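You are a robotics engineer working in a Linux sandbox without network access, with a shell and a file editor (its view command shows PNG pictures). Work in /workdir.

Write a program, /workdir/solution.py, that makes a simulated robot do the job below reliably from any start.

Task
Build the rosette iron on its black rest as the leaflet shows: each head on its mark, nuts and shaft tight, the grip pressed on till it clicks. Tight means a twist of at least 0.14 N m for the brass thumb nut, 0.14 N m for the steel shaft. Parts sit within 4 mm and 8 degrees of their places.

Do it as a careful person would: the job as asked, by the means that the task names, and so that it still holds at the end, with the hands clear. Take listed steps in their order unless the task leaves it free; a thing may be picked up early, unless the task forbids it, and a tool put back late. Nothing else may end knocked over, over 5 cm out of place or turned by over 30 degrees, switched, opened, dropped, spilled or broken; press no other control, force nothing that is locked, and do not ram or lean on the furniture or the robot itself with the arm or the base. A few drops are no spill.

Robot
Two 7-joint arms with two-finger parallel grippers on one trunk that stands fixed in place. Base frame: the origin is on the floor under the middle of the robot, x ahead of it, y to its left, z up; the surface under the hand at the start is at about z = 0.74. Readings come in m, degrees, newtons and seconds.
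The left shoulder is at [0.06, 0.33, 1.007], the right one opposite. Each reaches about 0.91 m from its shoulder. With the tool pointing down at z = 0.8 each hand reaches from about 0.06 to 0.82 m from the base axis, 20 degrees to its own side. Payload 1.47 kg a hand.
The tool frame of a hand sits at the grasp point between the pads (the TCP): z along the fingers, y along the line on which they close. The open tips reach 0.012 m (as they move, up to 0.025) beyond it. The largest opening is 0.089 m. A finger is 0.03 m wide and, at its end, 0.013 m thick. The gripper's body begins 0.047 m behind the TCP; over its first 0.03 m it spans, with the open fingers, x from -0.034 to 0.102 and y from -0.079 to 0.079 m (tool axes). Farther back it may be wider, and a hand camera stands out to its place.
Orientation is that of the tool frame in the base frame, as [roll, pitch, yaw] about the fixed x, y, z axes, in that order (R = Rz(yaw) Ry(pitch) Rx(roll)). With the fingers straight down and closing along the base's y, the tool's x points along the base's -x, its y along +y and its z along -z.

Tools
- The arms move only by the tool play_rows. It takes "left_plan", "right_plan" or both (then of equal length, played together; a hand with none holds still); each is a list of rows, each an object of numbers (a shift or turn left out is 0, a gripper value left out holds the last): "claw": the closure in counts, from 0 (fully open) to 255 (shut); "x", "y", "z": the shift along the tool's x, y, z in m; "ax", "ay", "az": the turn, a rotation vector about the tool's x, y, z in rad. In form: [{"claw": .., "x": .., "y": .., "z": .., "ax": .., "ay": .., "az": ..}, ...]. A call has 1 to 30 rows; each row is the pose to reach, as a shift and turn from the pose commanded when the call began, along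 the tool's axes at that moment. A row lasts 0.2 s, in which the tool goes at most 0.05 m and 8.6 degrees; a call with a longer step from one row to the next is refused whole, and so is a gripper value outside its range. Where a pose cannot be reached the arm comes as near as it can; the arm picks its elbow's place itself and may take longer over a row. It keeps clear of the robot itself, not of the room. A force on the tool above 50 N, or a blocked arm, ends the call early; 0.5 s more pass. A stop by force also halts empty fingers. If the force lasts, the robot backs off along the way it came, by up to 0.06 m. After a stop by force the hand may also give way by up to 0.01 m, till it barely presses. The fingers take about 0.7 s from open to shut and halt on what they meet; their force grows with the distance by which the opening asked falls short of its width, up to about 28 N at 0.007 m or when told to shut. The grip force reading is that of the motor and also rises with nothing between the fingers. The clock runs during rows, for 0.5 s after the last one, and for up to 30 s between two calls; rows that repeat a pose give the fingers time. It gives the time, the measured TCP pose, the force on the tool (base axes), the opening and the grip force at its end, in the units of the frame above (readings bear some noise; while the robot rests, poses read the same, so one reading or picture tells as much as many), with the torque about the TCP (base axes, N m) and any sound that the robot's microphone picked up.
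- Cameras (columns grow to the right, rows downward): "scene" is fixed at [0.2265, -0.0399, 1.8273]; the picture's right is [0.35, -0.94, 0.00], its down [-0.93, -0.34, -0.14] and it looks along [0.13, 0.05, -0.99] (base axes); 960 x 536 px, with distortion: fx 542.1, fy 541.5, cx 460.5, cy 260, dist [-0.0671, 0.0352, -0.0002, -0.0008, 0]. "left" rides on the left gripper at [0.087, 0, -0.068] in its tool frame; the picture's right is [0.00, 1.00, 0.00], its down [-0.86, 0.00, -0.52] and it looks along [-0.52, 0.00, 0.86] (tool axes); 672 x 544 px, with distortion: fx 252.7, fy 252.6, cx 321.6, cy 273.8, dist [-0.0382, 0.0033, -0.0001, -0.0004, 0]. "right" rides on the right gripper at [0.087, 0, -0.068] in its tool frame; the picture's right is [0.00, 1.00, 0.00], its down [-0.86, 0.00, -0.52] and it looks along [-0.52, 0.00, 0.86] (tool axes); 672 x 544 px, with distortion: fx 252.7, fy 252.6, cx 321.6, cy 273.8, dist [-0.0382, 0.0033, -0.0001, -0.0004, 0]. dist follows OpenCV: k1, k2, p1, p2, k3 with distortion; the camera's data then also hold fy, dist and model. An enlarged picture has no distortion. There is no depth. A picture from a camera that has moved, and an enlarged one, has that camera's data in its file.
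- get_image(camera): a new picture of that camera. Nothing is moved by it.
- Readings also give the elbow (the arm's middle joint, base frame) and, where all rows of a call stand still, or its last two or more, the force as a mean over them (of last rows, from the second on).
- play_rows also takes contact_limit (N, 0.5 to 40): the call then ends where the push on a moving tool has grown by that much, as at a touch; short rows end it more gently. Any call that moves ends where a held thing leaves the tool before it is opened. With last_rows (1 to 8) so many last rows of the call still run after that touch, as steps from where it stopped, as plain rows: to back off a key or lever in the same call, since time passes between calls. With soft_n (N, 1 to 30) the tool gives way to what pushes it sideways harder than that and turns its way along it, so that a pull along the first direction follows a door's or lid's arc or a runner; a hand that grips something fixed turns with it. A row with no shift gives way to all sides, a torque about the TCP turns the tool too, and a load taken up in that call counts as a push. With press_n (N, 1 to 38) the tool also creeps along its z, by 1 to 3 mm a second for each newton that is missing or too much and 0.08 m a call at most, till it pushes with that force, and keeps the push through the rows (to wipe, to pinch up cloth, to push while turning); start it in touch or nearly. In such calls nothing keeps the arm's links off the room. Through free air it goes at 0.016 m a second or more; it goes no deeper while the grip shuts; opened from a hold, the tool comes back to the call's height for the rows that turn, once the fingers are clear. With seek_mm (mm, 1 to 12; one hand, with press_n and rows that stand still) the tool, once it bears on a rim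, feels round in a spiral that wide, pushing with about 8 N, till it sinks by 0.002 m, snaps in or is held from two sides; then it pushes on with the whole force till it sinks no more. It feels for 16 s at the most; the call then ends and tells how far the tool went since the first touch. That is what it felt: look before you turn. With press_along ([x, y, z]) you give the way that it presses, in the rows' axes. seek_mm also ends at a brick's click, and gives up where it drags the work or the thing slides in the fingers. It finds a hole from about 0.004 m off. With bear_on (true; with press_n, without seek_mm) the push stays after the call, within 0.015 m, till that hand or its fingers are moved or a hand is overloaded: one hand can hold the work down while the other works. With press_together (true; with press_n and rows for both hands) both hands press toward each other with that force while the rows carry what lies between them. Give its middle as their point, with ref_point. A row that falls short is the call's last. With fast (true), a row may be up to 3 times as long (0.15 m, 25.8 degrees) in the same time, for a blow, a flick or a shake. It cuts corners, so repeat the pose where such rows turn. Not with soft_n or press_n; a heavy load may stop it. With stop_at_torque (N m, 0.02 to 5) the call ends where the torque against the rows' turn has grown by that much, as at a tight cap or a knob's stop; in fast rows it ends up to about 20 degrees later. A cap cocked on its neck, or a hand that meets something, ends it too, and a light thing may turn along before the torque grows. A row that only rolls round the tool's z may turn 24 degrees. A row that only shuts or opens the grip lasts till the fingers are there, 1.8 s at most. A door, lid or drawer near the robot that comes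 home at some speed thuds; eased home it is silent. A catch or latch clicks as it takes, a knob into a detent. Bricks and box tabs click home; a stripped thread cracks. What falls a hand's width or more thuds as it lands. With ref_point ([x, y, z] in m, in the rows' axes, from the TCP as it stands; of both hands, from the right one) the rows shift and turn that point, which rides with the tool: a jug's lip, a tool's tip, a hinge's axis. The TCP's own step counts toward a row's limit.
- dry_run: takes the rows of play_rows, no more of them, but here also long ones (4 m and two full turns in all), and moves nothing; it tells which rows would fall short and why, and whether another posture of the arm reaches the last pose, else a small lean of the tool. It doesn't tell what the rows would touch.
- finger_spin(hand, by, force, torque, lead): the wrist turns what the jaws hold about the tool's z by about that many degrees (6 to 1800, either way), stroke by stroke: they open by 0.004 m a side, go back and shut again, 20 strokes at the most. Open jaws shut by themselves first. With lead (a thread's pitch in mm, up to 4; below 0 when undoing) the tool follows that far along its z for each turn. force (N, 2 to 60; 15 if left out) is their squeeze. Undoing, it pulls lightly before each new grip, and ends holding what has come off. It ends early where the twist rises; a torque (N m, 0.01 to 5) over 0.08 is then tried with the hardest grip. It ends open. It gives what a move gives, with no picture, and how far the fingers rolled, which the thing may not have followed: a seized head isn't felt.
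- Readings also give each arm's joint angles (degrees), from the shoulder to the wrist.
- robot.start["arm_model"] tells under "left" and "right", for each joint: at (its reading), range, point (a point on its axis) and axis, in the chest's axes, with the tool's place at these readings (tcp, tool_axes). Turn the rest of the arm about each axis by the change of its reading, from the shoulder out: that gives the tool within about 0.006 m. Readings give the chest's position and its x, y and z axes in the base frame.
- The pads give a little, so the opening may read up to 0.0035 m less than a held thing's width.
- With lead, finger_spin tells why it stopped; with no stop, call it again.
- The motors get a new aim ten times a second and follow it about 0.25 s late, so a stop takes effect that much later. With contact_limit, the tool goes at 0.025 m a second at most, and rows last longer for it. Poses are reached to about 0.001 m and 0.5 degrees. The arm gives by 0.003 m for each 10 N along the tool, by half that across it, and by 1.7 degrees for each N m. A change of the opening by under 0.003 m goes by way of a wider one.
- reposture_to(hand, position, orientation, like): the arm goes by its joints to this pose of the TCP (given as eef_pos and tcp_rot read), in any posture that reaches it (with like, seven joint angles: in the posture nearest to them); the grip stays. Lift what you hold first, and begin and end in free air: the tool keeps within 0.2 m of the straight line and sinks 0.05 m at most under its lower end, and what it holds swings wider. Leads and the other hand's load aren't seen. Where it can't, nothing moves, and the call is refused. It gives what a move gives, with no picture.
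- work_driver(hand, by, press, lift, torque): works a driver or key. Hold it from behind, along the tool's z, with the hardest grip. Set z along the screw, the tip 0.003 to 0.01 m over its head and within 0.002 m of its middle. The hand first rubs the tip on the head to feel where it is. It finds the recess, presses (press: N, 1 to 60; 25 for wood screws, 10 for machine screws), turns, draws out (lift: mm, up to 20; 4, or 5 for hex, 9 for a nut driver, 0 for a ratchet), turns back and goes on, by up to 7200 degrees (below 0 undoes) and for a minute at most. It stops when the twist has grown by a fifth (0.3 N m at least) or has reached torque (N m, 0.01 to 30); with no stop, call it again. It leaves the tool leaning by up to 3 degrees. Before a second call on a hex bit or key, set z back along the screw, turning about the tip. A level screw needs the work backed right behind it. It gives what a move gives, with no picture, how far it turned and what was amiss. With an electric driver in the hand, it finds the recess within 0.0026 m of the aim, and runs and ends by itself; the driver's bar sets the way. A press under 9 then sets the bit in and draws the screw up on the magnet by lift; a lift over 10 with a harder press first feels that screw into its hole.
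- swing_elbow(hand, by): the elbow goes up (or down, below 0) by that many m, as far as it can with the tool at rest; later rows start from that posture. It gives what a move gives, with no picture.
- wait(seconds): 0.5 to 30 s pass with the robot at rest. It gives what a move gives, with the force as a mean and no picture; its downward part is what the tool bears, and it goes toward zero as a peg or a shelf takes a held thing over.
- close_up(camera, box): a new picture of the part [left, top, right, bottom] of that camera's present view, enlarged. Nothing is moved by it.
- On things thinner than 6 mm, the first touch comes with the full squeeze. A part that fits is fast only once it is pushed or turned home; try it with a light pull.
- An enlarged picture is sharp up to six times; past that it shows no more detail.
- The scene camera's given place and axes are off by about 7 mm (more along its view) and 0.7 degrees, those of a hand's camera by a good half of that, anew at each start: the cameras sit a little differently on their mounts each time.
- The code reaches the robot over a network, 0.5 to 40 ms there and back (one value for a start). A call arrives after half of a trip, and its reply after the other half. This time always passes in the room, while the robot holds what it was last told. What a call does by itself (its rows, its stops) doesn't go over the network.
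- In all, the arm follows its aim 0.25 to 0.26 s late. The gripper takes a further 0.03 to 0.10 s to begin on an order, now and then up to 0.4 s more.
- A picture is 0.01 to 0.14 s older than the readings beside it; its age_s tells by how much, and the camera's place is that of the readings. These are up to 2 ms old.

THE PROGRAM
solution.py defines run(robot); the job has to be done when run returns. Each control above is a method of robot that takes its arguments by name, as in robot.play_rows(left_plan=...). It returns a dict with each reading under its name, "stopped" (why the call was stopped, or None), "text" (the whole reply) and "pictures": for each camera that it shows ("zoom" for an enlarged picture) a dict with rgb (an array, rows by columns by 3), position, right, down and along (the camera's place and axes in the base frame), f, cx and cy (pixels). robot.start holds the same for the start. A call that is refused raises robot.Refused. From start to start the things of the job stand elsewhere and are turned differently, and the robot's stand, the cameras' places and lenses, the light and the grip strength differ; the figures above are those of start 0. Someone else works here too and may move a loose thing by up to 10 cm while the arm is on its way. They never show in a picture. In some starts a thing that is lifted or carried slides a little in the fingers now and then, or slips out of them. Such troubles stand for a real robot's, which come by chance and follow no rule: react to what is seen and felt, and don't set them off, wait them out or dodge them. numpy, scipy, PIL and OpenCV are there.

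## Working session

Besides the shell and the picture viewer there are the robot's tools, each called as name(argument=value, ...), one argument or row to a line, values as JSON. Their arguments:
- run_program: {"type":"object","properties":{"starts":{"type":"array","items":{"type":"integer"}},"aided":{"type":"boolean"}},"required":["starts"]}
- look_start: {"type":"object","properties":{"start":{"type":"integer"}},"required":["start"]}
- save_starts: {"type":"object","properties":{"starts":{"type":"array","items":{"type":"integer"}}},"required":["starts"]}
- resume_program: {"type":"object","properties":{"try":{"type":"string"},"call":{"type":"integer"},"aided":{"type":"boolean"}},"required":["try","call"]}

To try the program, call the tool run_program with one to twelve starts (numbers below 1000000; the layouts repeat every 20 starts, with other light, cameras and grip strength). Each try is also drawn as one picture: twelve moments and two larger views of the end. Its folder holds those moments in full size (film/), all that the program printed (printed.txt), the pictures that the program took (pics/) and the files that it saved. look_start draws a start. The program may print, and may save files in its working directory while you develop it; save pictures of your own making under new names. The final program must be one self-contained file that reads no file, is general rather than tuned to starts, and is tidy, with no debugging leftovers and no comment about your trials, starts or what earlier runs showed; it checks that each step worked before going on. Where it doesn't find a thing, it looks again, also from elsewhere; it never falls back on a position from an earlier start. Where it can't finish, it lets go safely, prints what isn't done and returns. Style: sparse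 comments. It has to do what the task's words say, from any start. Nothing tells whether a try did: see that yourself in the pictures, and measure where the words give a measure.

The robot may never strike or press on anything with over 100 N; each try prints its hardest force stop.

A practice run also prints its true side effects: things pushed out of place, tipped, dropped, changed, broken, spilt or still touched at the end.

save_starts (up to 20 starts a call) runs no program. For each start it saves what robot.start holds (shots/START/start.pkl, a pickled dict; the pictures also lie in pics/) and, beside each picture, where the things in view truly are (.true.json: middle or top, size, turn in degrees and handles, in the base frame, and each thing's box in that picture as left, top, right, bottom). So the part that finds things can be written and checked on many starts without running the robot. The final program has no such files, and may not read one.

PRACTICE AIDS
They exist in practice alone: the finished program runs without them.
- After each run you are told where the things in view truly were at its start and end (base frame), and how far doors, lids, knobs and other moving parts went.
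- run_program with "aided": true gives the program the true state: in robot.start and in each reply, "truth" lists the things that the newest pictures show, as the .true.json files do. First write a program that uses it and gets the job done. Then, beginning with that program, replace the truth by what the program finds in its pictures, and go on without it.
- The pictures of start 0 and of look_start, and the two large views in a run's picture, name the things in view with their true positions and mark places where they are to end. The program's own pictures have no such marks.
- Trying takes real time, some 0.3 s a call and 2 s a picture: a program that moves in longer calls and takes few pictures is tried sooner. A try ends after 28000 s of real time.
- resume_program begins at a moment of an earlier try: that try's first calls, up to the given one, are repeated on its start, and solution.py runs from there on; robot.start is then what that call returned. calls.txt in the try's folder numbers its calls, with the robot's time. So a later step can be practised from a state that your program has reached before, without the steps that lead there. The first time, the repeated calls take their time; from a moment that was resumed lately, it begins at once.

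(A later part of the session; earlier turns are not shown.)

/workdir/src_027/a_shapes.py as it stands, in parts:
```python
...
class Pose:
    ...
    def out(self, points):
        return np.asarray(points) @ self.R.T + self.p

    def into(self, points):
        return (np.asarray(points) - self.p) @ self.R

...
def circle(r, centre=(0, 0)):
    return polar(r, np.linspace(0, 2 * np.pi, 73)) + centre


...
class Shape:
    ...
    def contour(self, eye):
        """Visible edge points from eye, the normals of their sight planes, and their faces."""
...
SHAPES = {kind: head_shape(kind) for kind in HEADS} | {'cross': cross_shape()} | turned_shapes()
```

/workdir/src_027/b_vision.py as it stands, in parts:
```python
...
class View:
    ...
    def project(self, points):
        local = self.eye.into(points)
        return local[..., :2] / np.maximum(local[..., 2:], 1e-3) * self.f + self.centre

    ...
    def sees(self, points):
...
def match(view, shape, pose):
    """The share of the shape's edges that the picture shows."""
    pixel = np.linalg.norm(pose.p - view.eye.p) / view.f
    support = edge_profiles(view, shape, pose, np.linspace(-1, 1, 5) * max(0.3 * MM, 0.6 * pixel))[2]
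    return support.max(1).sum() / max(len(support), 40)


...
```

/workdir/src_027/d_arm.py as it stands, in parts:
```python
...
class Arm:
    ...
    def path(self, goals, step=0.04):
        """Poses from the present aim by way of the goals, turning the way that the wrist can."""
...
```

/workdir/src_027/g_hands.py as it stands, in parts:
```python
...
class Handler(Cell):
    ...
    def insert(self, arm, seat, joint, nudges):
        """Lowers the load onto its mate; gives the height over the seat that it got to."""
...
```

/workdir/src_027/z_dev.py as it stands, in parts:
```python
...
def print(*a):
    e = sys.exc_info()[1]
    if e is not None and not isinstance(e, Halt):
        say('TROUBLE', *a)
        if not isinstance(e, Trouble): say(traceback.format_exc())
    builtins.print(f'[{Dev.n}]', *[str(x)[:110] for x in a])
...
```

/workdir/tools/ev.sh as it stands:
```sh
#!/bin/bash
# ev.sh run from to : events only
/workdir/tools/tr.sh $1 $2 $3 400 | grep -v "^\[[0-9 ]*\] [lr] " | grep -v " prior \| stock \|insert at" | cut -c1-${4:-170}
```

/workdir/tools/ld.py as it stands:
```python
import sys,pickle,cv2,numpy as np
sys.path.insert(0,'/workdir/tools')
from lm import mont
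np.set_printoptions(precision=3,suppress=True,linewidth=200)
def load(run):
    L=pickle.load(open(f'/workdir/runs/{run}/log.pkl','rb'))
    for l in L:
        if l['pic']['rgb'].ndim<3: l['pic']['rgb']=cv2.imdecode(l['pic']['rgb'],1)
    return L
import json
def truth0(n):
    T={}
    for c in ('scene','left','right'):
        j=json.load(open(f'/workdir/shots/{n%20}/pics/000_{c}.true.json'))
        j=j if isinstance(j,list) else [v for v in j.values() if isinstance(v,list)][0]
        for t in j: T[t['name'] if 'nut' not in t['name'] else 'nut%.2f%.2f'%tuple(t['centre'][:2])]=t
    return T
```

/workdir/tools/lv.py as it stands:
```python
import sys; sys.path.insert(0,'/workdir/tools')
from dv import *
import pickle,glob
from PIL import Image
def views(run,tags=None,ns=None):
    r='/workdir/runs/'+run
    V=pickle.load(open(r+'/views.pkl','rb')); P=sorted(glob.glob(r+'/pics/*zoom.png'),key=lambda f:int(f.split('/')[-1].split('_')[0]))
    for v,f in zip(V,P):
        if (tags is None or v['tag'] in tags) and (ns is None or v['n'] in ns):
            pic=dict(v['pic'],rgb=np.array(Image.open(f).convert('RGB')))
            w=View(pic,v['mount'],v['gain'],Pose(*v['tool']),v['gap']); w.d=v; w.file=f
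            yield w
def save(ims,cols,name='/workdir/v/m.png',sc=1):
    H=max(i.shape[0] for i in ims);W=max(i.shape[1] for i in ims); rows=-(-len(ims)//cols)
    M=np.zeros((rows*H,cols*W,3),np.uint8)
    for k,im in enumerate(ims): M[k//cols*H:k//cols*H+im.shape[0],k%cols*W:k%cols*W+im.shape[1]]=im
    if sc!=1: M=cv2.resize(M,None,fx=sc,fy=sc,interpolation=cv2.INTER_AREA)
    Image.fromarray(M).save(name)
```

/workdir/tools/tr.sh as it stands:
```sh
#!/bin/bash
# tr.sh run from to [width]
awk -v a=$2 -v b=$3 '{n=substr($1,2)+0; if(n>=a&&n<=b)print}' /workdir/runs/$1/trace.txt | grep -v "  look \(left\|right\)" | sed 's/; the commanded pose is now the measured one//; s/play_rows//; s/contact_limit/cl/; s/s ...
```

```bash
cd /workdir; timeout 300 python3 tools/slips.py 28; tools/tr.sh 028_start22 268 292 330 | grep -v "^\[[0-9 ]*\] stock"; echo; tools/tr.sh 028_start74 186 240 200 | grep -v "^\[[0-9 ]*\] stock"
```

```text
028_start22 129 cross  calls after pick 1 from [  33. -284.   23.] to [  27. -200.   23.] tilt 0 d 83 9
028_start22 397 shaft  calls after pick 1 from [ 137. -246.   59.] to [  99. -176.   59.] tilt 0 d 80 10
028_start43 212 nut    calls after pick 2 from [ 217. -316.    6.] to [ 98. -74.   6.] tilt 0 d 270 9
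028_start43 599 grip   calls after pick 1 from [137. -32.  42.] to [101. -60.  13.] tilt 87 d 46 9
028_start63 402 guard  calls after pick 1 from [  80. -409.    5.] to [  35. -179.   13.] tilt 0 d 234 14
028_start64 399 nut    calls after pick 1 from [ -24. -398.    6.] to [  -6. -335.   14.] tilt 180 d 66 10
028_start64 505 nut    calls after pick 1 from [  -8. -334.   14.] to [ -36. -378.    6.] tilt 180 d 52 7
028_start80 87 star   calls after pick 1 from [ 35. 382.  33.] to [-14. 161.  38.] tilt 0 d 226 13
028_start80 362 nut    calls after pick 1 from [ -76. -414.    6.] to [ -43. -345.   18.] tilt 90 d 76 9
[268 529] HEAD star l 1.0 [127.0, -110.0]
[269 531] l 7 [410.5 32.7 827.6] [179.7, 0.0, -82.7] F [-0.9, -0.2, -0.5] Mz -0.01 gap 0.0305 q [-13, 18, 54, 129, -21, 43, -27] 
[270 538] l 29 {'stop_at_torque': 0.2} [411.8 29.5 826.6] [-179.8, 0.4, 169.5] F [2.4, -0.5, 4.7] Mz 0.07 gap 0.0207 q [-29, 34, 73, 127, -43, 51, -119] 
[271 539] l 2 [408.8 31.1 827.6] [179.9, -0.1, 168.9] F [-0.1, 0.1, 0.5] Mz 0.03 gap 0.0311 q [-30, 34, 74, 127, -43, 52, -120] 
[272 541] l 7 [410.4 32.1 828.1] [179.9, 0.0, -82.6] F [-0.2, 0.7, 0.6] Mz 0.01 gap 0.0311 q [-14, 18, 56, 129, -22, 43, -26] 
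[273 546] l 29 {'stop_at_torque': 0.2} [410.1 30.3 825.3] [179.9, -0.2, -129.2] F [1.2, -1.2, -1.6] Mz -0.07 gap 0.0202 q [-21, 23, 63, 128, -30, 45, -67] stop 16 : the torque grew by the amount asked
[274 547] l 2 [409.9 30.7 825.1] [179.9, -0.2, -128.7] F [0.0, -0.2, 0.3] Mz 0.0 gap 0.0308 q [-21, 23, 63, 128, -30, 45, -67] 
[275 549] l 16 {'stop_at_torque': 0.2} [410.5 31.2 827.4] [179.8, 0.2, -131.5] F [1.4, -0.1, -0.1] Mz 0.0 gap 0.0202 q [-22, 23, 64, 128, -30, 46, -69] stop 6 : the torque grew by the amount asked
[276 550] l 2 [410.5 31.5 827.3] [179.8, 0.2, -131.5] F [-0.2, -0.1, 0.0] Mz -0.01 gap 0.0307 q [-22, 23, 64, 128, -30, 46, -70] 
[277 550] HEAD star l -0.2 [126.0, 122.0]
[278 552] l 4 [411.6 32.3 858.6] [179.8, 0.2, -131.5] F [-0.1, -0.2, 0.2] Mz 0.0 gap 0.0307 q [-27, 19, 69, 127, -24, 49, -74] 
[278 552] DONE star nut cpu 125
[278 552] STEP place wheel nut
[279 555] l 20 [415.6 174.3 951.8] [-179.8, -0.2, -68.6] F [-0.1, 0.3, -0.3] Mz 0.02 gap 0.0307 q [-99, 25, 128, 134, -22, 63, -27] the left forearm leant on something, up to 19 N | stop 11 : the arm was blocked (forearm on something outside)
[279 555] TROUBLE a nut on the wheel head: the left arm did not get through: stop 11 : the arm was blocked (forearm on something outside)
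[280 557] r 6 [ 379.3 -519.3 1160. ] [180.0, -0.1, -0.1] F [0.5, 0.0, -0.1] Mz 0.0 gap 0.032 q [-10, -19, -16, 103, -5, 95, -25] 
[281 562] l 21 {'cl': 6} [ 416. 173.9 1032.4] [-179.8, -0.3, -68.6] F [0.4, -0.1, 0.6] Mz 0.03 gap 0.0307 q [-99, 28, 133, 123, -21, 77, -26] the left forearm leant on something, up to 14 N
[282 565] l reposture_to 0 [ 419.3 332.1 1040.4] [179.9, -0.2, 0.0] F [-0.3, -0.3, 0.2] Mz 0.0 gap 0.0307 q [-1, -23, 0, 128, 0, 76, -1] 
[283 566] l 3 [ 419.7 331.9 1040.4] [180.0, -0.1, 0.0] F [0.6, 1.1, 1.0] Mz 0.02 gap 0.0307 q [-1, -23, 1, 128, 0, 76, -1] 
[283 566] STEP place wheel nut
[284 570] r 11 [ 600.1 -369.6 952. ] [-179.9, 0.2, 15.0] F [0.5, -1.2, -0.2] Mz 0.01 gap 0.032 q [1, 15, -5, 101, 2, 65, -20] 
[286 573] r 7 [ 634.5 -356.7 814.8] [-179.9, 0.2, 15.0] F [-0.7, -0.7, 0.6] Mz 0.03 gap 0.0364 q [1, 30, -4, 102, 3, 48, -20] 
[287 573] measure nut [ 636.3 -357.8 747.6] yaw 0.1 tilt 0.0 score 0.57 ERR [ 0.3 0.2 -0.4] tyaw -0.0 ttilt 0
[288 579] r 3 [ 635.5 -357.3 815.1] [-179.9, 0.2, 15.0] F [0.6, 0.1, 0.3] Mz 0.01 gap 0.0364 q [1, 31, -4, 101, 3, 48, -20] 
[289 582] r 11 {'cl': 4} [ 636.8 -357. 774.2] [-179.9, 0.2, 15.0] F [0.0, 0.6, -0.1] Mz -0.02 gap 0.0364 q [0, 35, -4, 102, 3, 44, -20] 
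[290 583] r 1 [ 636.7 -356.9 774.1] [179.7, -0.1, 15.0] F [0.5, 0.3, 0.0] Mz -0.01 gap 0.021 q [1, 35, -4, 102, 3, 43, -20] 
[290 583] picked right nut [-0.7 0.2 26.5] yaw 14.9 tilt 179.9 lean 0
[291 588] r 19 [491.1 -46.8 875.3] [179.9, -0.4, 44.6] F [0.8, 1.0, -0.2] Mz -0.02 gap 0.021 q [23, 15, 11, 115, -4, 50, -9] 
[292 588] prior [-0.7 0.2 26.5] yaw 14.9 tilt 179.9
[292 588] hold nut [-1.5 0.5 26.1] yaw 14.9 tilt 179.7 score 1.69 ERR [ 0.8 -0.2 0.3] tyaw -0.0 ttilt 1
[292 588] locate wheel True [489.9 -49.4 749.2] yaw 44.6 tilt 0.1 score 0.54 ERR [0.9 0.6 0.2] tyaw 0.4 ttilt 0
[292 588] insert at [489.9 -49.4 798.9] yaw 30.0 tilt 0.0

[186 299] l 1 [536. 130.5 857. ] [-179.8, 1.9, 0.1] F [-0.2, 0.0, -0.3] Mz -0.01 gap 0.0206 q [11, 18, 12, 113, -4, 51, 26] 
[187 300] l 3 [535.5 131. 877.2] [-179.8, 1.9, 0.2] F [-0.4, 0.2, -0.2] Mz 0.0 gap 0.0206 q [11, 16, 12, 112, -3, 54, 25] 
[188 300] prior [ 3.5 -0.1 28.9] yaw -29.9 tilt 178.1
[188 300] hold nut [ 5. -0.1 30.1] yaw -30.0 tilt 177.1 score 1.18 ERR [ 3.5 -0.6 3.3] tyaw -0.0 ttilt 2
[188 300] locate flower True [539.2 130.3 749.2] yaw 59.9 tilt 0.0 score 0.45 ERR [ 0.2 -0.7 0.2] tyaw 0.1 ttilt 0
[188 300] insert at [539.2 130.3 798.9] yaw 30.0 tilt 0.0
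[189 302] l 3 [536.6 132. 877.2] [-179.9, 3.0, 0.2] F [-0.8, -0.7, -0.7] Mz -0.05 gap 0.0206 q [11, 17, 12, 111, -3, 56, 25] 
[190 306] l 24 {'cl': 3} [537.2 131.5 848.5] [-179.8, 3.0, 0.2] F [-0.3, -0.1, 2.1] Mz 0.0 gap 0.0206 q [11, 19, 12, 112, -4, 52, 25] stop 17 : TOUCH got
[191 306] l 1 [537. 131.6 850.9] [-179.9, 3.0, 0.1] F [0.4, 0.4, -0.5] Mz -0.01 gap 0.0206 q [11, 19, 12, 112, -4, 52, 25] 
[192 308] l 3 [534.8 132.5 851.4] [-179.9, 3.0, 0.1] F [1.5, -0.4, -0.3] Mz -0.01 gap 0.0206 q [11, 19, 12, 113, -4, 52, 25] 
[193 309] l 11 {'cl': 3} [535.1 132.2 848.7] [-179.9, 3.0, 0.2] F [1.4, 0.9, 0.8] Mz 0.02 gap 0.0206 q [11, 19, 12, 113, -4, 51, 25] stop 4 : TOUCH got
[194 310] l 10 {'cl': 4} [535.4 132.2 848.7] [-179.8, 3.0, 0.2] F [-0.7, -0.2, 0.5] Mz -0.01 gap 0.0206 q [11, 19, 12, 113, -4, 51, 25] stop 3 : TOUCH got
[195 311] l 10 {'cl': 5} [535.5 132.1 848.7] [-179.9, 3.0, 0.1] F [0.6, 0.3, 0.1] Mz 0.0 gap 0.0206 q [11, 19, 12, 113, -4, 51, 25] stop 3 : TOUCH got
[196 312] l 1 [535.3 132.2 850.6] [-179.9, 3.0, 0.1] F [-0.3, -0.1, 0.0] Mz -0.02 gap 0.0206 q [11, 19, 12, 113, -4, 52, 25] 
[197 313] l 3 [533.7 130.5 851.4] [-179.9, 3.0, 0.1] F [0.2, 0.3, -0.2] Mz 0.01 gap 0.0206 q [11, 19, 12, 113, -4, 52, 25] 
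[198 314] l 11 {'cl': 3} [533.4 130.9 848.5] [-179.9, 3.0, 0.2] F [0.6, 0.3, -0.7] Mz -0.02 gap 0.0206 q [11, 19, 12, 113, -4, 51, 25] stop 3 : TOUCH got
[199 316] l 10 {'cl': 4} [533.9 131.1 848.5] [-179.9, 3.0, 0.2] F [0.2, -0.1, 0.7] Mz 0.01 gap 0.0206 q [11, 19, 12, 113, -4, 51, 25] stop 3 : TOUCH got
[200 317] l 10 {'cl': 5} [533.9 131.1 848.6] [-179.8, 3.0, 0.2] F [0.5, 0.2, 0.1] Mz 0.0 gap 0.0206 q [11, 19, 12, 113, -4, 51, 25] stop 4 : TOUCH got
[201 318] l 1 [533.9 130.9 851.3] [-179.9, 3.0, 0.1] F [0.0, 0.2, -0.4] Mz 0.03 gap 0.0206 q [11, 19, 12, 113, -4, 52, 25] 
[202 319] l 3 [534. 128.8 851.2] [-179.9, 3.0, 0.1] F [-0.6, -0.3, -0.8] Mz 0.0 gap 0.0206 q [12, 19, 12, 113, -4, 52, 25] 
[203 320] l 11 {'cl': 3} [533.9 129.3 848.6] [-179.8, 3.0, 0.2] F [-0.6, -0.7, 0.8] Mz -0.01 gap 0.0206 q [12, 19, 12, 113, -4, 51, 25] stop 4 : TOUCH got
[204 321] l 10 {'cl': 4} [534.4 129.1 848.6] [-179.9, 3.0, 0.2] F [0.0, -0.2, 0.3] Mz -0.03 gap 0.0206 q [12, 19, 12, 113, -4, 51, 25] stop 3 : TOUCH got
[205 322] l 10 {'cl': 5} [534.2 129.1 848.5] [-179.9, 2.8, 0.2] F [0.2, 0.2, 0.0] Mz 0.0 gap 0.0206 q [12, 19, 12, 113, -4, 51, 25] stop 3 : TOUCH got
[206 323] l 1 [533.2 129.8 851.2] [-179.9, 2.8, 0.2] F [0.1, 0.1, 0.2] Mz 0.0 gap 0.0206 q [11, 18, 12, 113, -4, 51, 25] 
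[207 324] l 3 [535.2 127.9 851. ] [-179.9, 2.8, 0.2] F [0.4, -0.3, -0.6] Mz -0.04 gap 0.0206 q [12, 19, 12, 113, -4, 52, 26] 
[208 326] l 11 {'cl': 3} [535.8 128.5 848.2] [-179.9, 2.7, 0.2] F [-0.1, -0.1, 0.6] Mz -0.02 gap 0.0206 q [12, 19, 12, 113, -4, 51, 26] stop 3 : TOUCH got
[209 327] l 9 {'cl': 4} [535.7 128.5 848.2] [-179.9, 2.8, 0.2] F [0.8, -0.2, -0.1] Mz 0.0 gap 0.0206 q [12, 19, 12, 113, -4, 51, 25] stop 3 : TOUCH got
[210 328] l 9 {'cl': 5} [536.6 128.1 848.4] [-179.9, 2.8, 0.2] F [-0.8, -0.6, 0.6] Mz 0.01 gap 0.0206 q [12, 19, 12, 112, -4, 51, 26] stop 4 : TOUCH got
[211 329] l 1 [535.9 128.3 851.6] [-179.9, 2.8, 0.1] F [0.3, -1.0, 0.5] Mz -0.03 gap 0.0206 q [12, 19, 12, 112, -4, 52, 25] 
[212 330] l 3 [537.7 128.8 851.4] [-179.9, 2.8, 0.2] F [0.0, -0.1, -0.2] Mz -0.01 gap 0.0206 q [12, 19, 12, 112, -4, 52, 25] 
[213 331] l 11 {'cl': 3} [537.1 129.1 848.2] [-179.9, 2.8, 0.2] F [-0.1, -0.6, 0.2] Mz 0.0 gap 0.0206 q [12, 19, 12, 112, -4, 51, 25] stop 3 : TOUCH got
[214 332] l 9 {'cl': 4} [537.4 129.1 848.2] [-179.9, 2.8, 0.2] F [0.9, -0.1, 1.1] Mz -0.01 gap 0.0206 q [12, 19, 12, 112, -4, 51, 25] stop 3 : TOUCH got
[215 333] l 9 {'cl': 5} [537.4 129. 848.2] [-179.9, 2.8, 0.2] F [-0.6, -0.4, 0.4] Mz 0.01 gap 0.0206 q [12, 19, 12, 112, -4, 51, 25] stop 4 : TOUCH got
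[216 334] l 1 [537.1 129. 851.4] [-179.9, 2.7, 0.1] F [0.0, -0.4, -0.8] Mz 0.0 gap 0.0206 q [12, 19, 12, 112, -4, 52, 25] 
[216 334] inserted nut 19.0
[217 335] l 1 [537. 129.1 858. ] [-179.9, 2.8, 0.1] F [-0.6, 0.1, 0.5] Mz 0.0 gap 0.0206 q [12, 18, 12, 112, -3, 53, 25] 
[217 335] TROUBLE a nut on the flower head: the nut did not go on
[218 336] l 1 [537. 129.2 858.2] [-179.9, 2.8, 0.2] F [0.4, 0.1, -0.6] Mz 0.0 gap 0.0206 q [12, 18, 12, 112, -3, 53, 25] 
[219 338] l 9 [642. 194.4 819. ] [179.8, 3.1, -13.5] F [-0.6, -0.9, -0.1] Mz -0.01 gap 0.0206 q [5, 36, 10, 91, -7, 56, 4] 
[220 339] l 3 [641.9 194.4 819. ] [179.8, 3.0, -13.5] F [-0.6, -0.4, -0.1] Mz -0.02 gap 0.0206 q [5, 36, 10, 91, -7, 56, 4] 
[221 339] prior [ 5. -0.1 30.1] yaw -30.0 tilt 177.1
[221 339] hold nut [ 4.4 -0. 30.7] yaw -30.1 tilt 176.0 score 1.59 ERR [ 2.6 -1.7 2.4] tyaw 0.0 ttilt 1
[222 345] l 29 {'cl': 3} [640.3 193.6 773.3] [179.8, 3.0, -13.5] F [0.2, -0.7, 0.1] Mz 0.03 gap 0.0206 q [6, 40, 9, 92, -8, 51, 4] stop 25 : TOUCH got
[223 346] l 1 [640.3 193.6 773.3] [179.8, 3.0, -13.5] F [0.5, 0.2, 0.0] Mz -0.01 gap 0.0327 q [6, 40, 9, 92, -8, 51, 4] 
[224 348] l 5 [642.1 193. 827.8] [179.8, 3.0, -13.5] F [-0.5, 0.3, 0.2] Mz 0.03 gap 0.0327 q [5, 36, 10, 90, -7, 57, 4] 
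[224 348] released nut [643. 192.9 742.4] yaw 16.5 tilt 1.1 lean 3
[224 348] STEP place flower nut
[225 350] l 7 [602.2 201.3 953. ] [179.9, 0.0, -13.5] F [0.2, 0.5, 0.6] Mz -0.01 gap 0.0327 q [4, 18, 11, 97, -4, 66, 2] 
[227 353] l 7 [639.4 193.4 813.1] [179.9, 0.0, -13.5] F [-0.2, 0.8, 0.4] Mz -0.02 gap 0.0355 q [5, 34, 10, 96, -7, 50, 4] 
[228 353] measure nut [639. 193.4 739.9] yaw 16.0 tilt 0.0 score 0.39 ERR [ 0. -0.6 -0.1] tyaw -0.0 ttilt 0
[229 358] l 3 [639.2 193.5 814.4] [179.9, 0.0, -14.0] F [-0.2, 0.9, -0.1] Mz 0.03 gap 0.0355 q [5, 34, 10, 96, -7, 50, 4] 
[230 361] l 12 {'cl': 4} [639.7 193.5 766.9] [179.9, 0.1, -14.0] F [-0.1, -0.6, 0.5] Mz 0.04 gap 0.0355 q [6, 39, 9, 97, -8, 45, 4] 
[231 362] l 1 [639.7 193.4 766.8] [179.9, 0.1, -14.0] F [-0.1, 0.7, 0.3] Mz -0.03 gap 0.0203 q [6, 39, 9, 97, -8, 45, 4] 
[231 362] picked left nut [-0.6 -0.1 26.8] yaw -30.0 tilt 179.9 lean 0
[232 365] l 9 [539.1 130.3 876.6] [-179.9, 0.1, -29.8] F [0.6, -0.5, -0.5] Mz 0.03 gap 0.0203 q [8, 16, 16, 113, -6, 52, -3] 
[233 365] prior [-0.6 -0.1 26.8] yaw -30.0 tilt 179.9
[233 365] hold nut [ 0.2 -0.1 27. ] yaw -30.0 tilt 179.5 score 1.43 ERR [-0.5 -1. -0.1] tyaw -0.0 ttilt 0
[233 365] locate flower True [539.1 130.2 749.2] yaw 60.0 tilt 0.0 score 0.48 ERR [ 0.1 -0.8 0.2] tyaw 0.0 ttilt 0
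[233 365] insert at [539.1 130.2 798.9] yaw -0.0 tilt 0.0
[234 367] l 3 [538.4 130.5 876.7] [-180.0, 0.6, -30.3] F [0.0, 0.0, -1.1] Mz 0.0 gap 0.0203 q [8, 16, 16, 113, -6, 52, -4] 
[235 372] l 25 {'cl': 3} [540.1 129.7 832. ] [-179.9, 0.6, -30.3] F [0.3, -0.1, 0.2] Mz 0.02 gap 0.0203 q [8, 20, 15, 115, -8, 46, -2] stop 25 : TOUCH got
[235 372] inserted nut 6.1
[236 373] l 1 [539.1 130.4 831.8] [-179.9, 0.6, -30.3] F [-0.3, -0.3, 0.0] Mz -0.04 gap 0.0336 q [8, 20, 15, 115, -8, 46, -2] 
[237 374] l 4 [540.4 131.1 864.4] [-179.9, 0.5, -30.3] F [0.0, 0.6, -0.2] Mz -0.01 gap 0.0336 q [8, 17, 16, 113, -6, 51, -4] 
[237 374] released nut [540.1 129.9 805. ] yaw -0.3 tilt 0.1 lean 1
[238 374] sits True nut [ 0.1 -0.8 6.5] yaw -0.3 tilt 0.7 ERR [ 0.3 -0.5 0.4] tyaw 0.0 ttilt 0
[238 374] DONE flower nut cpu 56
[238 374] STEP tighten_nut flower nut
[239 376] l 3 [539.7 130. 865. ] [-179.9, 0.1, -30.3] F [0.6, 0.4, -0.1] Mz -0.05 gap 0.0308 q [8, 17, 16, 114, -6, 50, -3] 
[240 376] locate flower True [539. 129.6 749.2] yaw 59.9 tilt 0.0 score 0.53 ERR [-0. -0.4 0.2] tyaw 0.1 ttilt 0
```

```bash
cd /workdir; tools/ev.sh 028_start74 140 190 200; tools/tr.sh 028_start74 150 160 200 | grep -v "^\[[0-9 ]*\] stock"; cat > /tmp/q3.py <<'E'
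import sys,re,glob,numpy as np
np.set_printoptions(precision=0,suppress=True,linewidth=200)
big=[];n=0;rep=0;runs=0; hist=[]
for f in sorted(glob.glob('/workdir/runs/02[2478]*/trace.txt')):
    last={}; runs+=1
    for l in open(f):
        m=re.match(r'\[(\d+) \d+\]\s+([lr]) (\w+) (\d+) .*?\[\s*([-\d.]+)\s+([-\d.]+)\s+([-\d.]+)\s*\] .* q (\[[^\]]*\])',l)
        if not m: continue
        q=np.array(eval(m[8])); p=np.array([float(m[k]) for k in (5,6,7)]); h=m[2]
        if m[3]=='reposture_to': rep+=1
        elif h in last and np.linalg.norm(p-last[h][1])>60:
            n+=1; hist.append((h,last[h][0][2],q[2]))
            if abs(q[2])>70 or abs(q[2]-last[h][0][2])>45: big.append((f.split('/')[-2],m[1],h,last[h][0],q,last[h][1],p))
        last[h]=(q,p)
print(runs,'runs',n,'moves',rep,'repostures')
for b in big: print(*b)
for h in 'lr':
    a=np.array([abs(x[1]) for x in hist if x[0]==h]); print(h,[(t,int((a>t).sum())) for t in (40,45,50,55,60,65,70)],len(a))
E
timeout 300 python3 /tmp/q3.py
```

```text
[140 236] inserted cross -0.1
[142 238] released cross [499.7 89.3 794.8] yaw 90.0 tilt 0.1 lean 0
[143 238] sits True cross [-1.1 -0.2 0.1] yaw 0.1 tilt 0.1 ERR [ 0.1 -0.3 0. ] tyaw -0.4 ttilt 0
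[143 238] DONE cross cpu 39
[143 238] STEP place flower nut
[147 244] measure nut [382.8 2.8 740.3] yaw 21.3 tilt 0.0 score 0.41 ERR [-0.2 -0.2 0.3] tyaw 0.0 ttilt 0
[150 254] picked left nut [-0. -0.1 27.1] yaw -29.9 tilt 179.9 lean 0
[152 257] hold nut [ 2.3 -0.1 28.1] yaw -29.9 tilt 179.1 score 1.30 ERR [ 1. -0.7 0.9] tyaw 0.0 ttilt 0
[152 257] locate flower True [539. 130.3 749. ] yaw 59.9 tilt 0.1 score 0.50 ERR [ 0.1 -0.8 0. ] tyaw 0.1 ttilt 0
[157 266] inserted nut 17.0
[160 268] hold nut [ 3.5 -0.1 28.9] yaw -29.9 tilt 178.1 score 1.16 ERR [ 2.3 -0. 1.7] tyaw 0.0 ttilt 1
[160 268] locate flower True [538.9 130.5 749.1] yaw 59.9 tilt 0.0 score 0.45 ERR [-0.1 -0.5 0.1] tyaw 0.1 ttilt 0
[185 298] inserted nut 20.5
[188 300] hold nut [ 5. -0.1 30.1] yaw -30.0 tilt 177.1 score 1.18 ERR [ 3.5 -0.6 3.3] tyaw -0.0 ttilt 2
[188 300] locate flower True [539.2 130.3 749.2] yaw 59.9 tilt 0.0 score 0.45 ERR [ 0.2 -0.7 0.2] tyaw 0.1 ttilt 0
[150 254] l 1 [382.8 2.3 767.4] [-179.7, 0.1, -8.6] F [-0.1, -0.7, -0.1] Mz 0.0 gap 0.0206 q [26, 20, 19, 130, -12, 32, 46] 
[150 254] picked left nut [-0. -0.1 27.1] yaw -29.9 tilt 179.9 lean 0
[151 257] l 11 [540.5 130.5 875. ] [-179.9, 0.0, 15.1] F [0.6, 1.0, -0.4] Mz -0.01 gap 0.0206 q [13, 16, 11, 113, -4, 52, 40] 
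[152 257] prior [-0. -0.1 27.1] yaw -29.9 tilt 179.9
[152 257] hold nut [ 2.3 -0.1 28.1] yaw -29.9 tilt 179.1 score 1.30 ERR [ 1. -0.7 0.9] tyaw 0.0 ttilt 0
[152 257] locate flower True [539. 130.3 749. ] yaw 59.9 tilt 0.1 score 0.50 ERR [ 0.1 -0.8 0. ] tyaw 0.1 ttilt 0
[152 257] insert at [539. 130.3 798.9] yaw 30.0 tilt 0.0
[153 259] l 4 [537.8 129.5 875.6] [-179.8, 0.8, 0.1] F [0.4, -0.3, -0.3] Mz -0.01 gap 0.0206 q [11, 16, 13, 113, -4, 52, 26] 
[154 263] l 24 {'cl': 3} [537.5 129.9 844.1] [-179.8, 0.8, 0.2] F [-0.1, -0.5, 0.7] Mz 0.02 gap 0.0206 q [11, 19, 12, 115, -5, 48, 26] stop 18 : TOUCH got
[155 264] l 8 {'cl': 4} [537.4 129.9 844. ] [-179.8, 0.8, 0.2] F [0.3, 1.3, 0.6] Mz 0.05 gap 0.0206 q [11, 19, 12, 115, -5, 48, 26] stop 3 : TOUCH got
[156 265] l 8 {'cl': 5} [537.8 129.7 844. ] [-179.8, 0.8, 0.2] F [-0.4, 0.8, 0.1] Mz 0.0 gap 0.0206 q [11, 19, 12, 114, -5, 48, 26] stop 3 : TOUCH got
[157 266] l 1 [537.7 129.8 847.5] [-179.8, 0.8, 0.2] F [0.0, 0.0, 0.1] Mz 0.0 gap 0.0206 q [11, 18, 12, 114, -5, 48, 26] 
[157 266] inserted nut 17.0
[158 267] l 1 [537.4 129.7 855.9] [-179.8, 0.8, 0.2] F [0.2, -0.1, 0.3] Mz 0.0 gap 0.0206 q [11, 18, 12, 114, -5, 50, 26] 
[159 268] l 3 [538.3 129.3 877.6] [-179.8, 0.8, 0.2] F [-0.6, 0.5, -0.5] Mz 0.01 gap 0.0206 q [11, 16, 12, 113, -4, 53, 26] 
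[160 268] prior [ 2.3 -0.1 28.1] yaw -29.9 tilt 179.1
[160 268] hold nut [ 3.5 -0.1 28.9] yaw -29.9 tilt 178.1 score 1.16 ERR [ 2.3 -0. 1.7] tyaw 0.0 ttilt 1
[160 268] locate flower True [538.9 130.5 749.1] yaw 59.9 tilt 0.0 score 0.45 ERR [-0.1 -0.5 0.1] tyaw 0.1 ttilt 0
[160 268] insert at [538.9 130.5 798.9] yaw 30.0 tilt 0.0
30 runs 2789 moves 108 repostures
022_start71 270 l [-21  44  75 112 -49  64 -79] [-25  41  82 109 -44  70 -82] [440. -21. 858.] [441. -18. 918.]
022_start72 377 r [ 89 -13 -93 156 -31  27 -65] [ 80  34 -47  98  27  60 -96] [ 389. -316.  768.] [490.  52. 877.]
022_start72 427 r [ 95  54 -73  97  54  72  80] [ 96  49 -78  92  49  80  83] [491.  48. 858.] [491.  46. 933.]
022_start75 123 l [ -9 -42  45 145  30  71   2] [-28 -14  71 150  22  36   9] [290. 109. 953.] [330.  97. 815.]
022_start77 518 r [ 37  20 -51 140  71  55  35] [ 13  11  22 142 -78  62 148] [ 460. -321.  776.] [ 466. -246.  826.]
022_start77 551 r [ -2 -18  15 152 -15  31  87] [-15  24  62 148 -85  90 161] [ 451. -272.  900.] [ 420. -251.  833.]
022_start77 557 r [ 14  38  65 132 -66 111 171] [  2  27  79 133 -60 112 162] [ 307. -115.  845.] [ 308. -116.  920.]
022_start77 571 r [ -2  23  -8 123  34  64  27] [-14   7  58 151 -76  65 152] [ 460. -295.  776.] [ 409. -228.  826.]
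022_start77 578 r [ -2   8  67 146 -60  76 153] [ 11 -23   5 132   2  71  61] [ 337. -149.  847.] [ 405. -228. 1014.]
022_start77 589 r [  0  17  -8 133  44  55  33] [-63 -25 106 148 -58  38 139] [ 447. -278.  776.] [ 435. -199.  827.]
022_start77 593 r [-73 -38 116 146 -55  29 144] [-47 -17 109 145 -47  57 140] [ 436. -201.  776.] [ 359. -130.  846.]
022_start77 595 r [-47 -17 109 145 -47  57 140] [-41  15 108 141 -63  87 144] [ 359. -130.  846.] [ 361. -128.  917.]
022_start77 608 r [  5  29  -6 114  29  68  26] [  9  16  45 149 -80  82 161] [ 477. -241.  775.] [ 398. -211.  829.]
022_start77 615 r [ 32  28  53 134 -59 101 168] [ 20 -24   0 133   0  71  64] [268. -92. 844.] [ 392. -206. 1011.]
022_start77 657 r [ 77  45 -69 115  20  32 -18] [ 95  84 -72 122  49  22  54] [ 642. -254.  882.] [ 614. -231.  817.]
022_start77 724 r [ 48  48 -51 111  90  41  90] [ 75  52 -78 118  43  31  86] [ 664. -293.  767.] [ 641. -345.  900.]
022_start77 725 r [ 75  52 -78 118  43  31  86] [ 77  81 -72 119  23  26  79] [ 641. -345.  900.] [ 620. -392.  818.]
022_start77 730 r [ 75  85 -68 116  24  24  83] [ 95  80 -76 119  20  43  86] [ 622. -392.  767.] [ 571. -270.  836.]
022_start77 739 r [ 30  50 -58  94  56  66  60] [ 78  84 -75 108  25  44  82] [ 643. -441.  817.] [ 626. -338.  815.]
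024_start70 42 l [ -1  22  54 114 -22  54  96] [-33  -5  71 122   5  60  26] [397. -57. 879.] [411.  40. 948.]
024_start70 48 l [-17 -10  67 140  20  23 -15] [-14  -5  72 122   5  60 -34] [380. -37. 908.] [296. -60. 948.]
024_start70 541 r [ 17  -9  20 117   3  71  66] [  0 -14 -27 118  -6  75 -24] [ 400.  -61. 1021.] [ 419. -538. 1038.]
024_start80 391 r [109  36 -79 122  43  58  71] [116  34 -91 118  37  68  75] [441. -51. 858.] [441. -50. 933.]
024_start80 490 r [ 19  -2  24 113   2  69 117] [  6 -18 -26 121  -8  75 -18] [ 398.  -12. 1005.] [ 420. -497. 1040.]
027_start26 213 l [-40  23  87 134 -30  50 -52] [-53  24 103 130 -28  60 -53] [362.  29. 857.] [360.  29. 917.]
027_start59 108 l [ 20  -3  24 138   1  44 132] [ 14 -23 -24 126 -10  76  -6] [359.  50. 862.] [ 419.  423. 1041.]
027_start73 34 l [-21 -12  66 115  11  71  -9] [-20  -7  71 138  15  22 -11] [ 352.  -17. 1009.] [380. -49. 907.]
027_start73 36 l [-20  -7  71 138  15  22 -11] [-16   2  76 120  -2  60 -29] [380. -49. 907.] [298. -71. 949.]
027_start73 453 r [ 23  -9  15 117   2  71  82] [  8 -14 -36 116  -8  75 -24] [ 400.  -60. 1020.] [ 420. -551. 1039.]
027_start77 433 r [ 11 -19 -30 122 -10  75 -15] [ 14 -10  21 119   4  70 114] [ 421. -490. 1040.] [ 405.  -71. 1013.]
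027_start78 32 l [ -1  23  54 114 -22  54  96] [-35  -5  72 122   5  60  27] [404. -51. 877.] [416.  46. 949.]
027_start78 234 r [  2   2  44 134  -2  45 123] [-10 -13 -17 118  -4  75 -26] [359. -17. 864.] [ 422. -531. 1040.]
027_start78 277 l [-25  31  79 126 -39  55 -72] [-34  28  91 122 -32  62 -76] [360. -20. 858.] [360. -19. 918.]
027_start79 162 l [  9  -3  34 138   2  44 131] [  4 -22 -16 125  -6  76 -10] [361.  50. 863.] [ 418.  430. 1040.]
028_start22 279 l [-27  19  69 127 -24  49 -74] [-99  25 128 134 -22  63 -27] [412.  32. 859.] [416. 174. 952.]
028_start22 281 l [-99  25 128 134 -22  63 -27] [-99  28 133 123 -21  77 -26] [416. 174. 952.] [ 416.  174. 1032.]
028_start26 337 r [  90  -13 -109  151  -28   27  -79] [ 90  -6 -46 137  -6  47 -86] [ 403. -426.  768.] [359. -48. 880.]
028_start63 109 l [  2   0  32 136   0  44 139] [ -3 -18 -17 123  -5  75 -18] [410.  98. 861.] [ 420.  478. 1039.]
028_start77 464 l [-16 -36  47 135  27  73 -58] [-28 -21  74 142  27  46 -50] [325.  93. 986.] [335.  55. 859.]
028_start77 471 l [-54 -15 101 144  25  36 -48] [-76 -20 107  99  20  75 -33] [335.  52. 806.] [ 448.  -11. 1014.]
028_start77 477 l [-78 -26 111 107  26  66 -37] [-77 -23 107  99  22  76 -34] [448. -10. 938.] [ 450.  -12. 1004.]
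028_start77 484 l [-74 -21 104  99  21  77 -34] [-53 -33  41 127  21  80 -20] [ 449.   -8. 1021.] [ 419.  333. 1040.]
028_start80 369 r [ 54 -50 -54 143 -40  77 -96] [ 60 -41 -71 158 -52  52 -87] [ 380. -392.  950.] [ 359. -358.  816.]
028_start80 534 r [ 26  -2  16 113   2  68 102] [ 11 -19 -32 121 -10  75 -16] [ 401.  -12. 1003.] [ 420. -499. 1038.]
l [(40, 124), (45, 91), (50, 68), (55, 51), (60, 37), (65, 27), (70, 15)] 1225
r [(40, 104), (45, 78), (50, 65), (55, 45), (60, 31), (65, 22), (70, 11)] 1564
```

```bash
cd /workdir; cat tools/dv.py | head -40; cat > /tmp/t.py <<'E'
import sys; sys.path.insert(0,'/workdir/tools')
from lv import *
ims=[]
for w in views('028_start74',['present'],[152,160,188,233]):
    k,p,R_=w.d['load']; print(w.d['n'],w.f,p*1e3)
    im=np.clip(w.picture['rgb'],0,255).astype(np.uint8)
    pose=w.tool*Pose(p,R_)
    c=w.project(pose.out([0,0,0.006])); x0,y0=int(c[0])-70,int(c[1])-70
    crop=cv2.resize(im[max(y0,0):y0+140,max(x0,0):x0+140],None,fx=3,fy=3,interpolation=cv2.INTER_CUBIC)
    ims.append(crop.copy())
    pts=pose.out(SHAPES['nut'].contour(pose.into(w.eye.p))[0]); pts=pts[w.sees(pts)]
    for u in (w.project(pts)-[max(x0,0),max(y0,0)])*3+1: cv2.circle(crop,tuple(np.int32(u)),1,(0,255,255),-1)
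    ims.append(crop)
save(ims,4)
E
timeout 200 python3 /tmp/t.py
```

```text
import sys; sys.path.insert(0,'/workdir/tools')
from ld import *
import glob
for f in sorted(glob.glob('/workdir/src/[a-y]_*.py')): exec(compile(open(f).read(),f,'exec'))
def overlay(view,items,sc=1,crop=None):
    im=cv2.resize(view.picture['rgb'],None,fx=sc,fy=sc,interpolation=cv2.INTER_CUBIC).copy()
    for shape,pose in items:
        P,N,S=edge_profiles(view,shape,pose,np.linspace(-1,1,5)*0.3e-3)
        for uv,s in zip((view.project(P)+0.5)*sc-0.5,S.max(1) if len(P) else []):
            cv2.circle(im,tuple(np.round(uv*16).astype(int)),14,(0,255,255) if s>0.3 else (255,0,255),-1,cv2.LINE_AA,4)
    if crop:
        shape,pose=items[0]; u,v=(view.project(pose.out([0,0,shape.height/3]))*sc).astype(int); c=crop//2
        im=cv2.copyMakeBorder(im,c*2,c*2,c*2,c*2,0); u=int(np.clip(u,-c,672*sc+c-1)); v=int(np.clip(v,-c,544*sc+c-1)); im=im[v+c:v+3*c,u+c:u+3*c]
    return im
def kind_of(n):
    for k in list(HEADS)+['cross','nut','shaft','guard','grip']:
        if k in n: return k
152 786.6 [-0.045 -0.074 27.109]
160 783.5 [ 2.317 -0.069 28.05 ]
188 771.4 [ 3.481 -0.093 28.936]
233 779.2 [-0.619 -0.073 26.801]
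```

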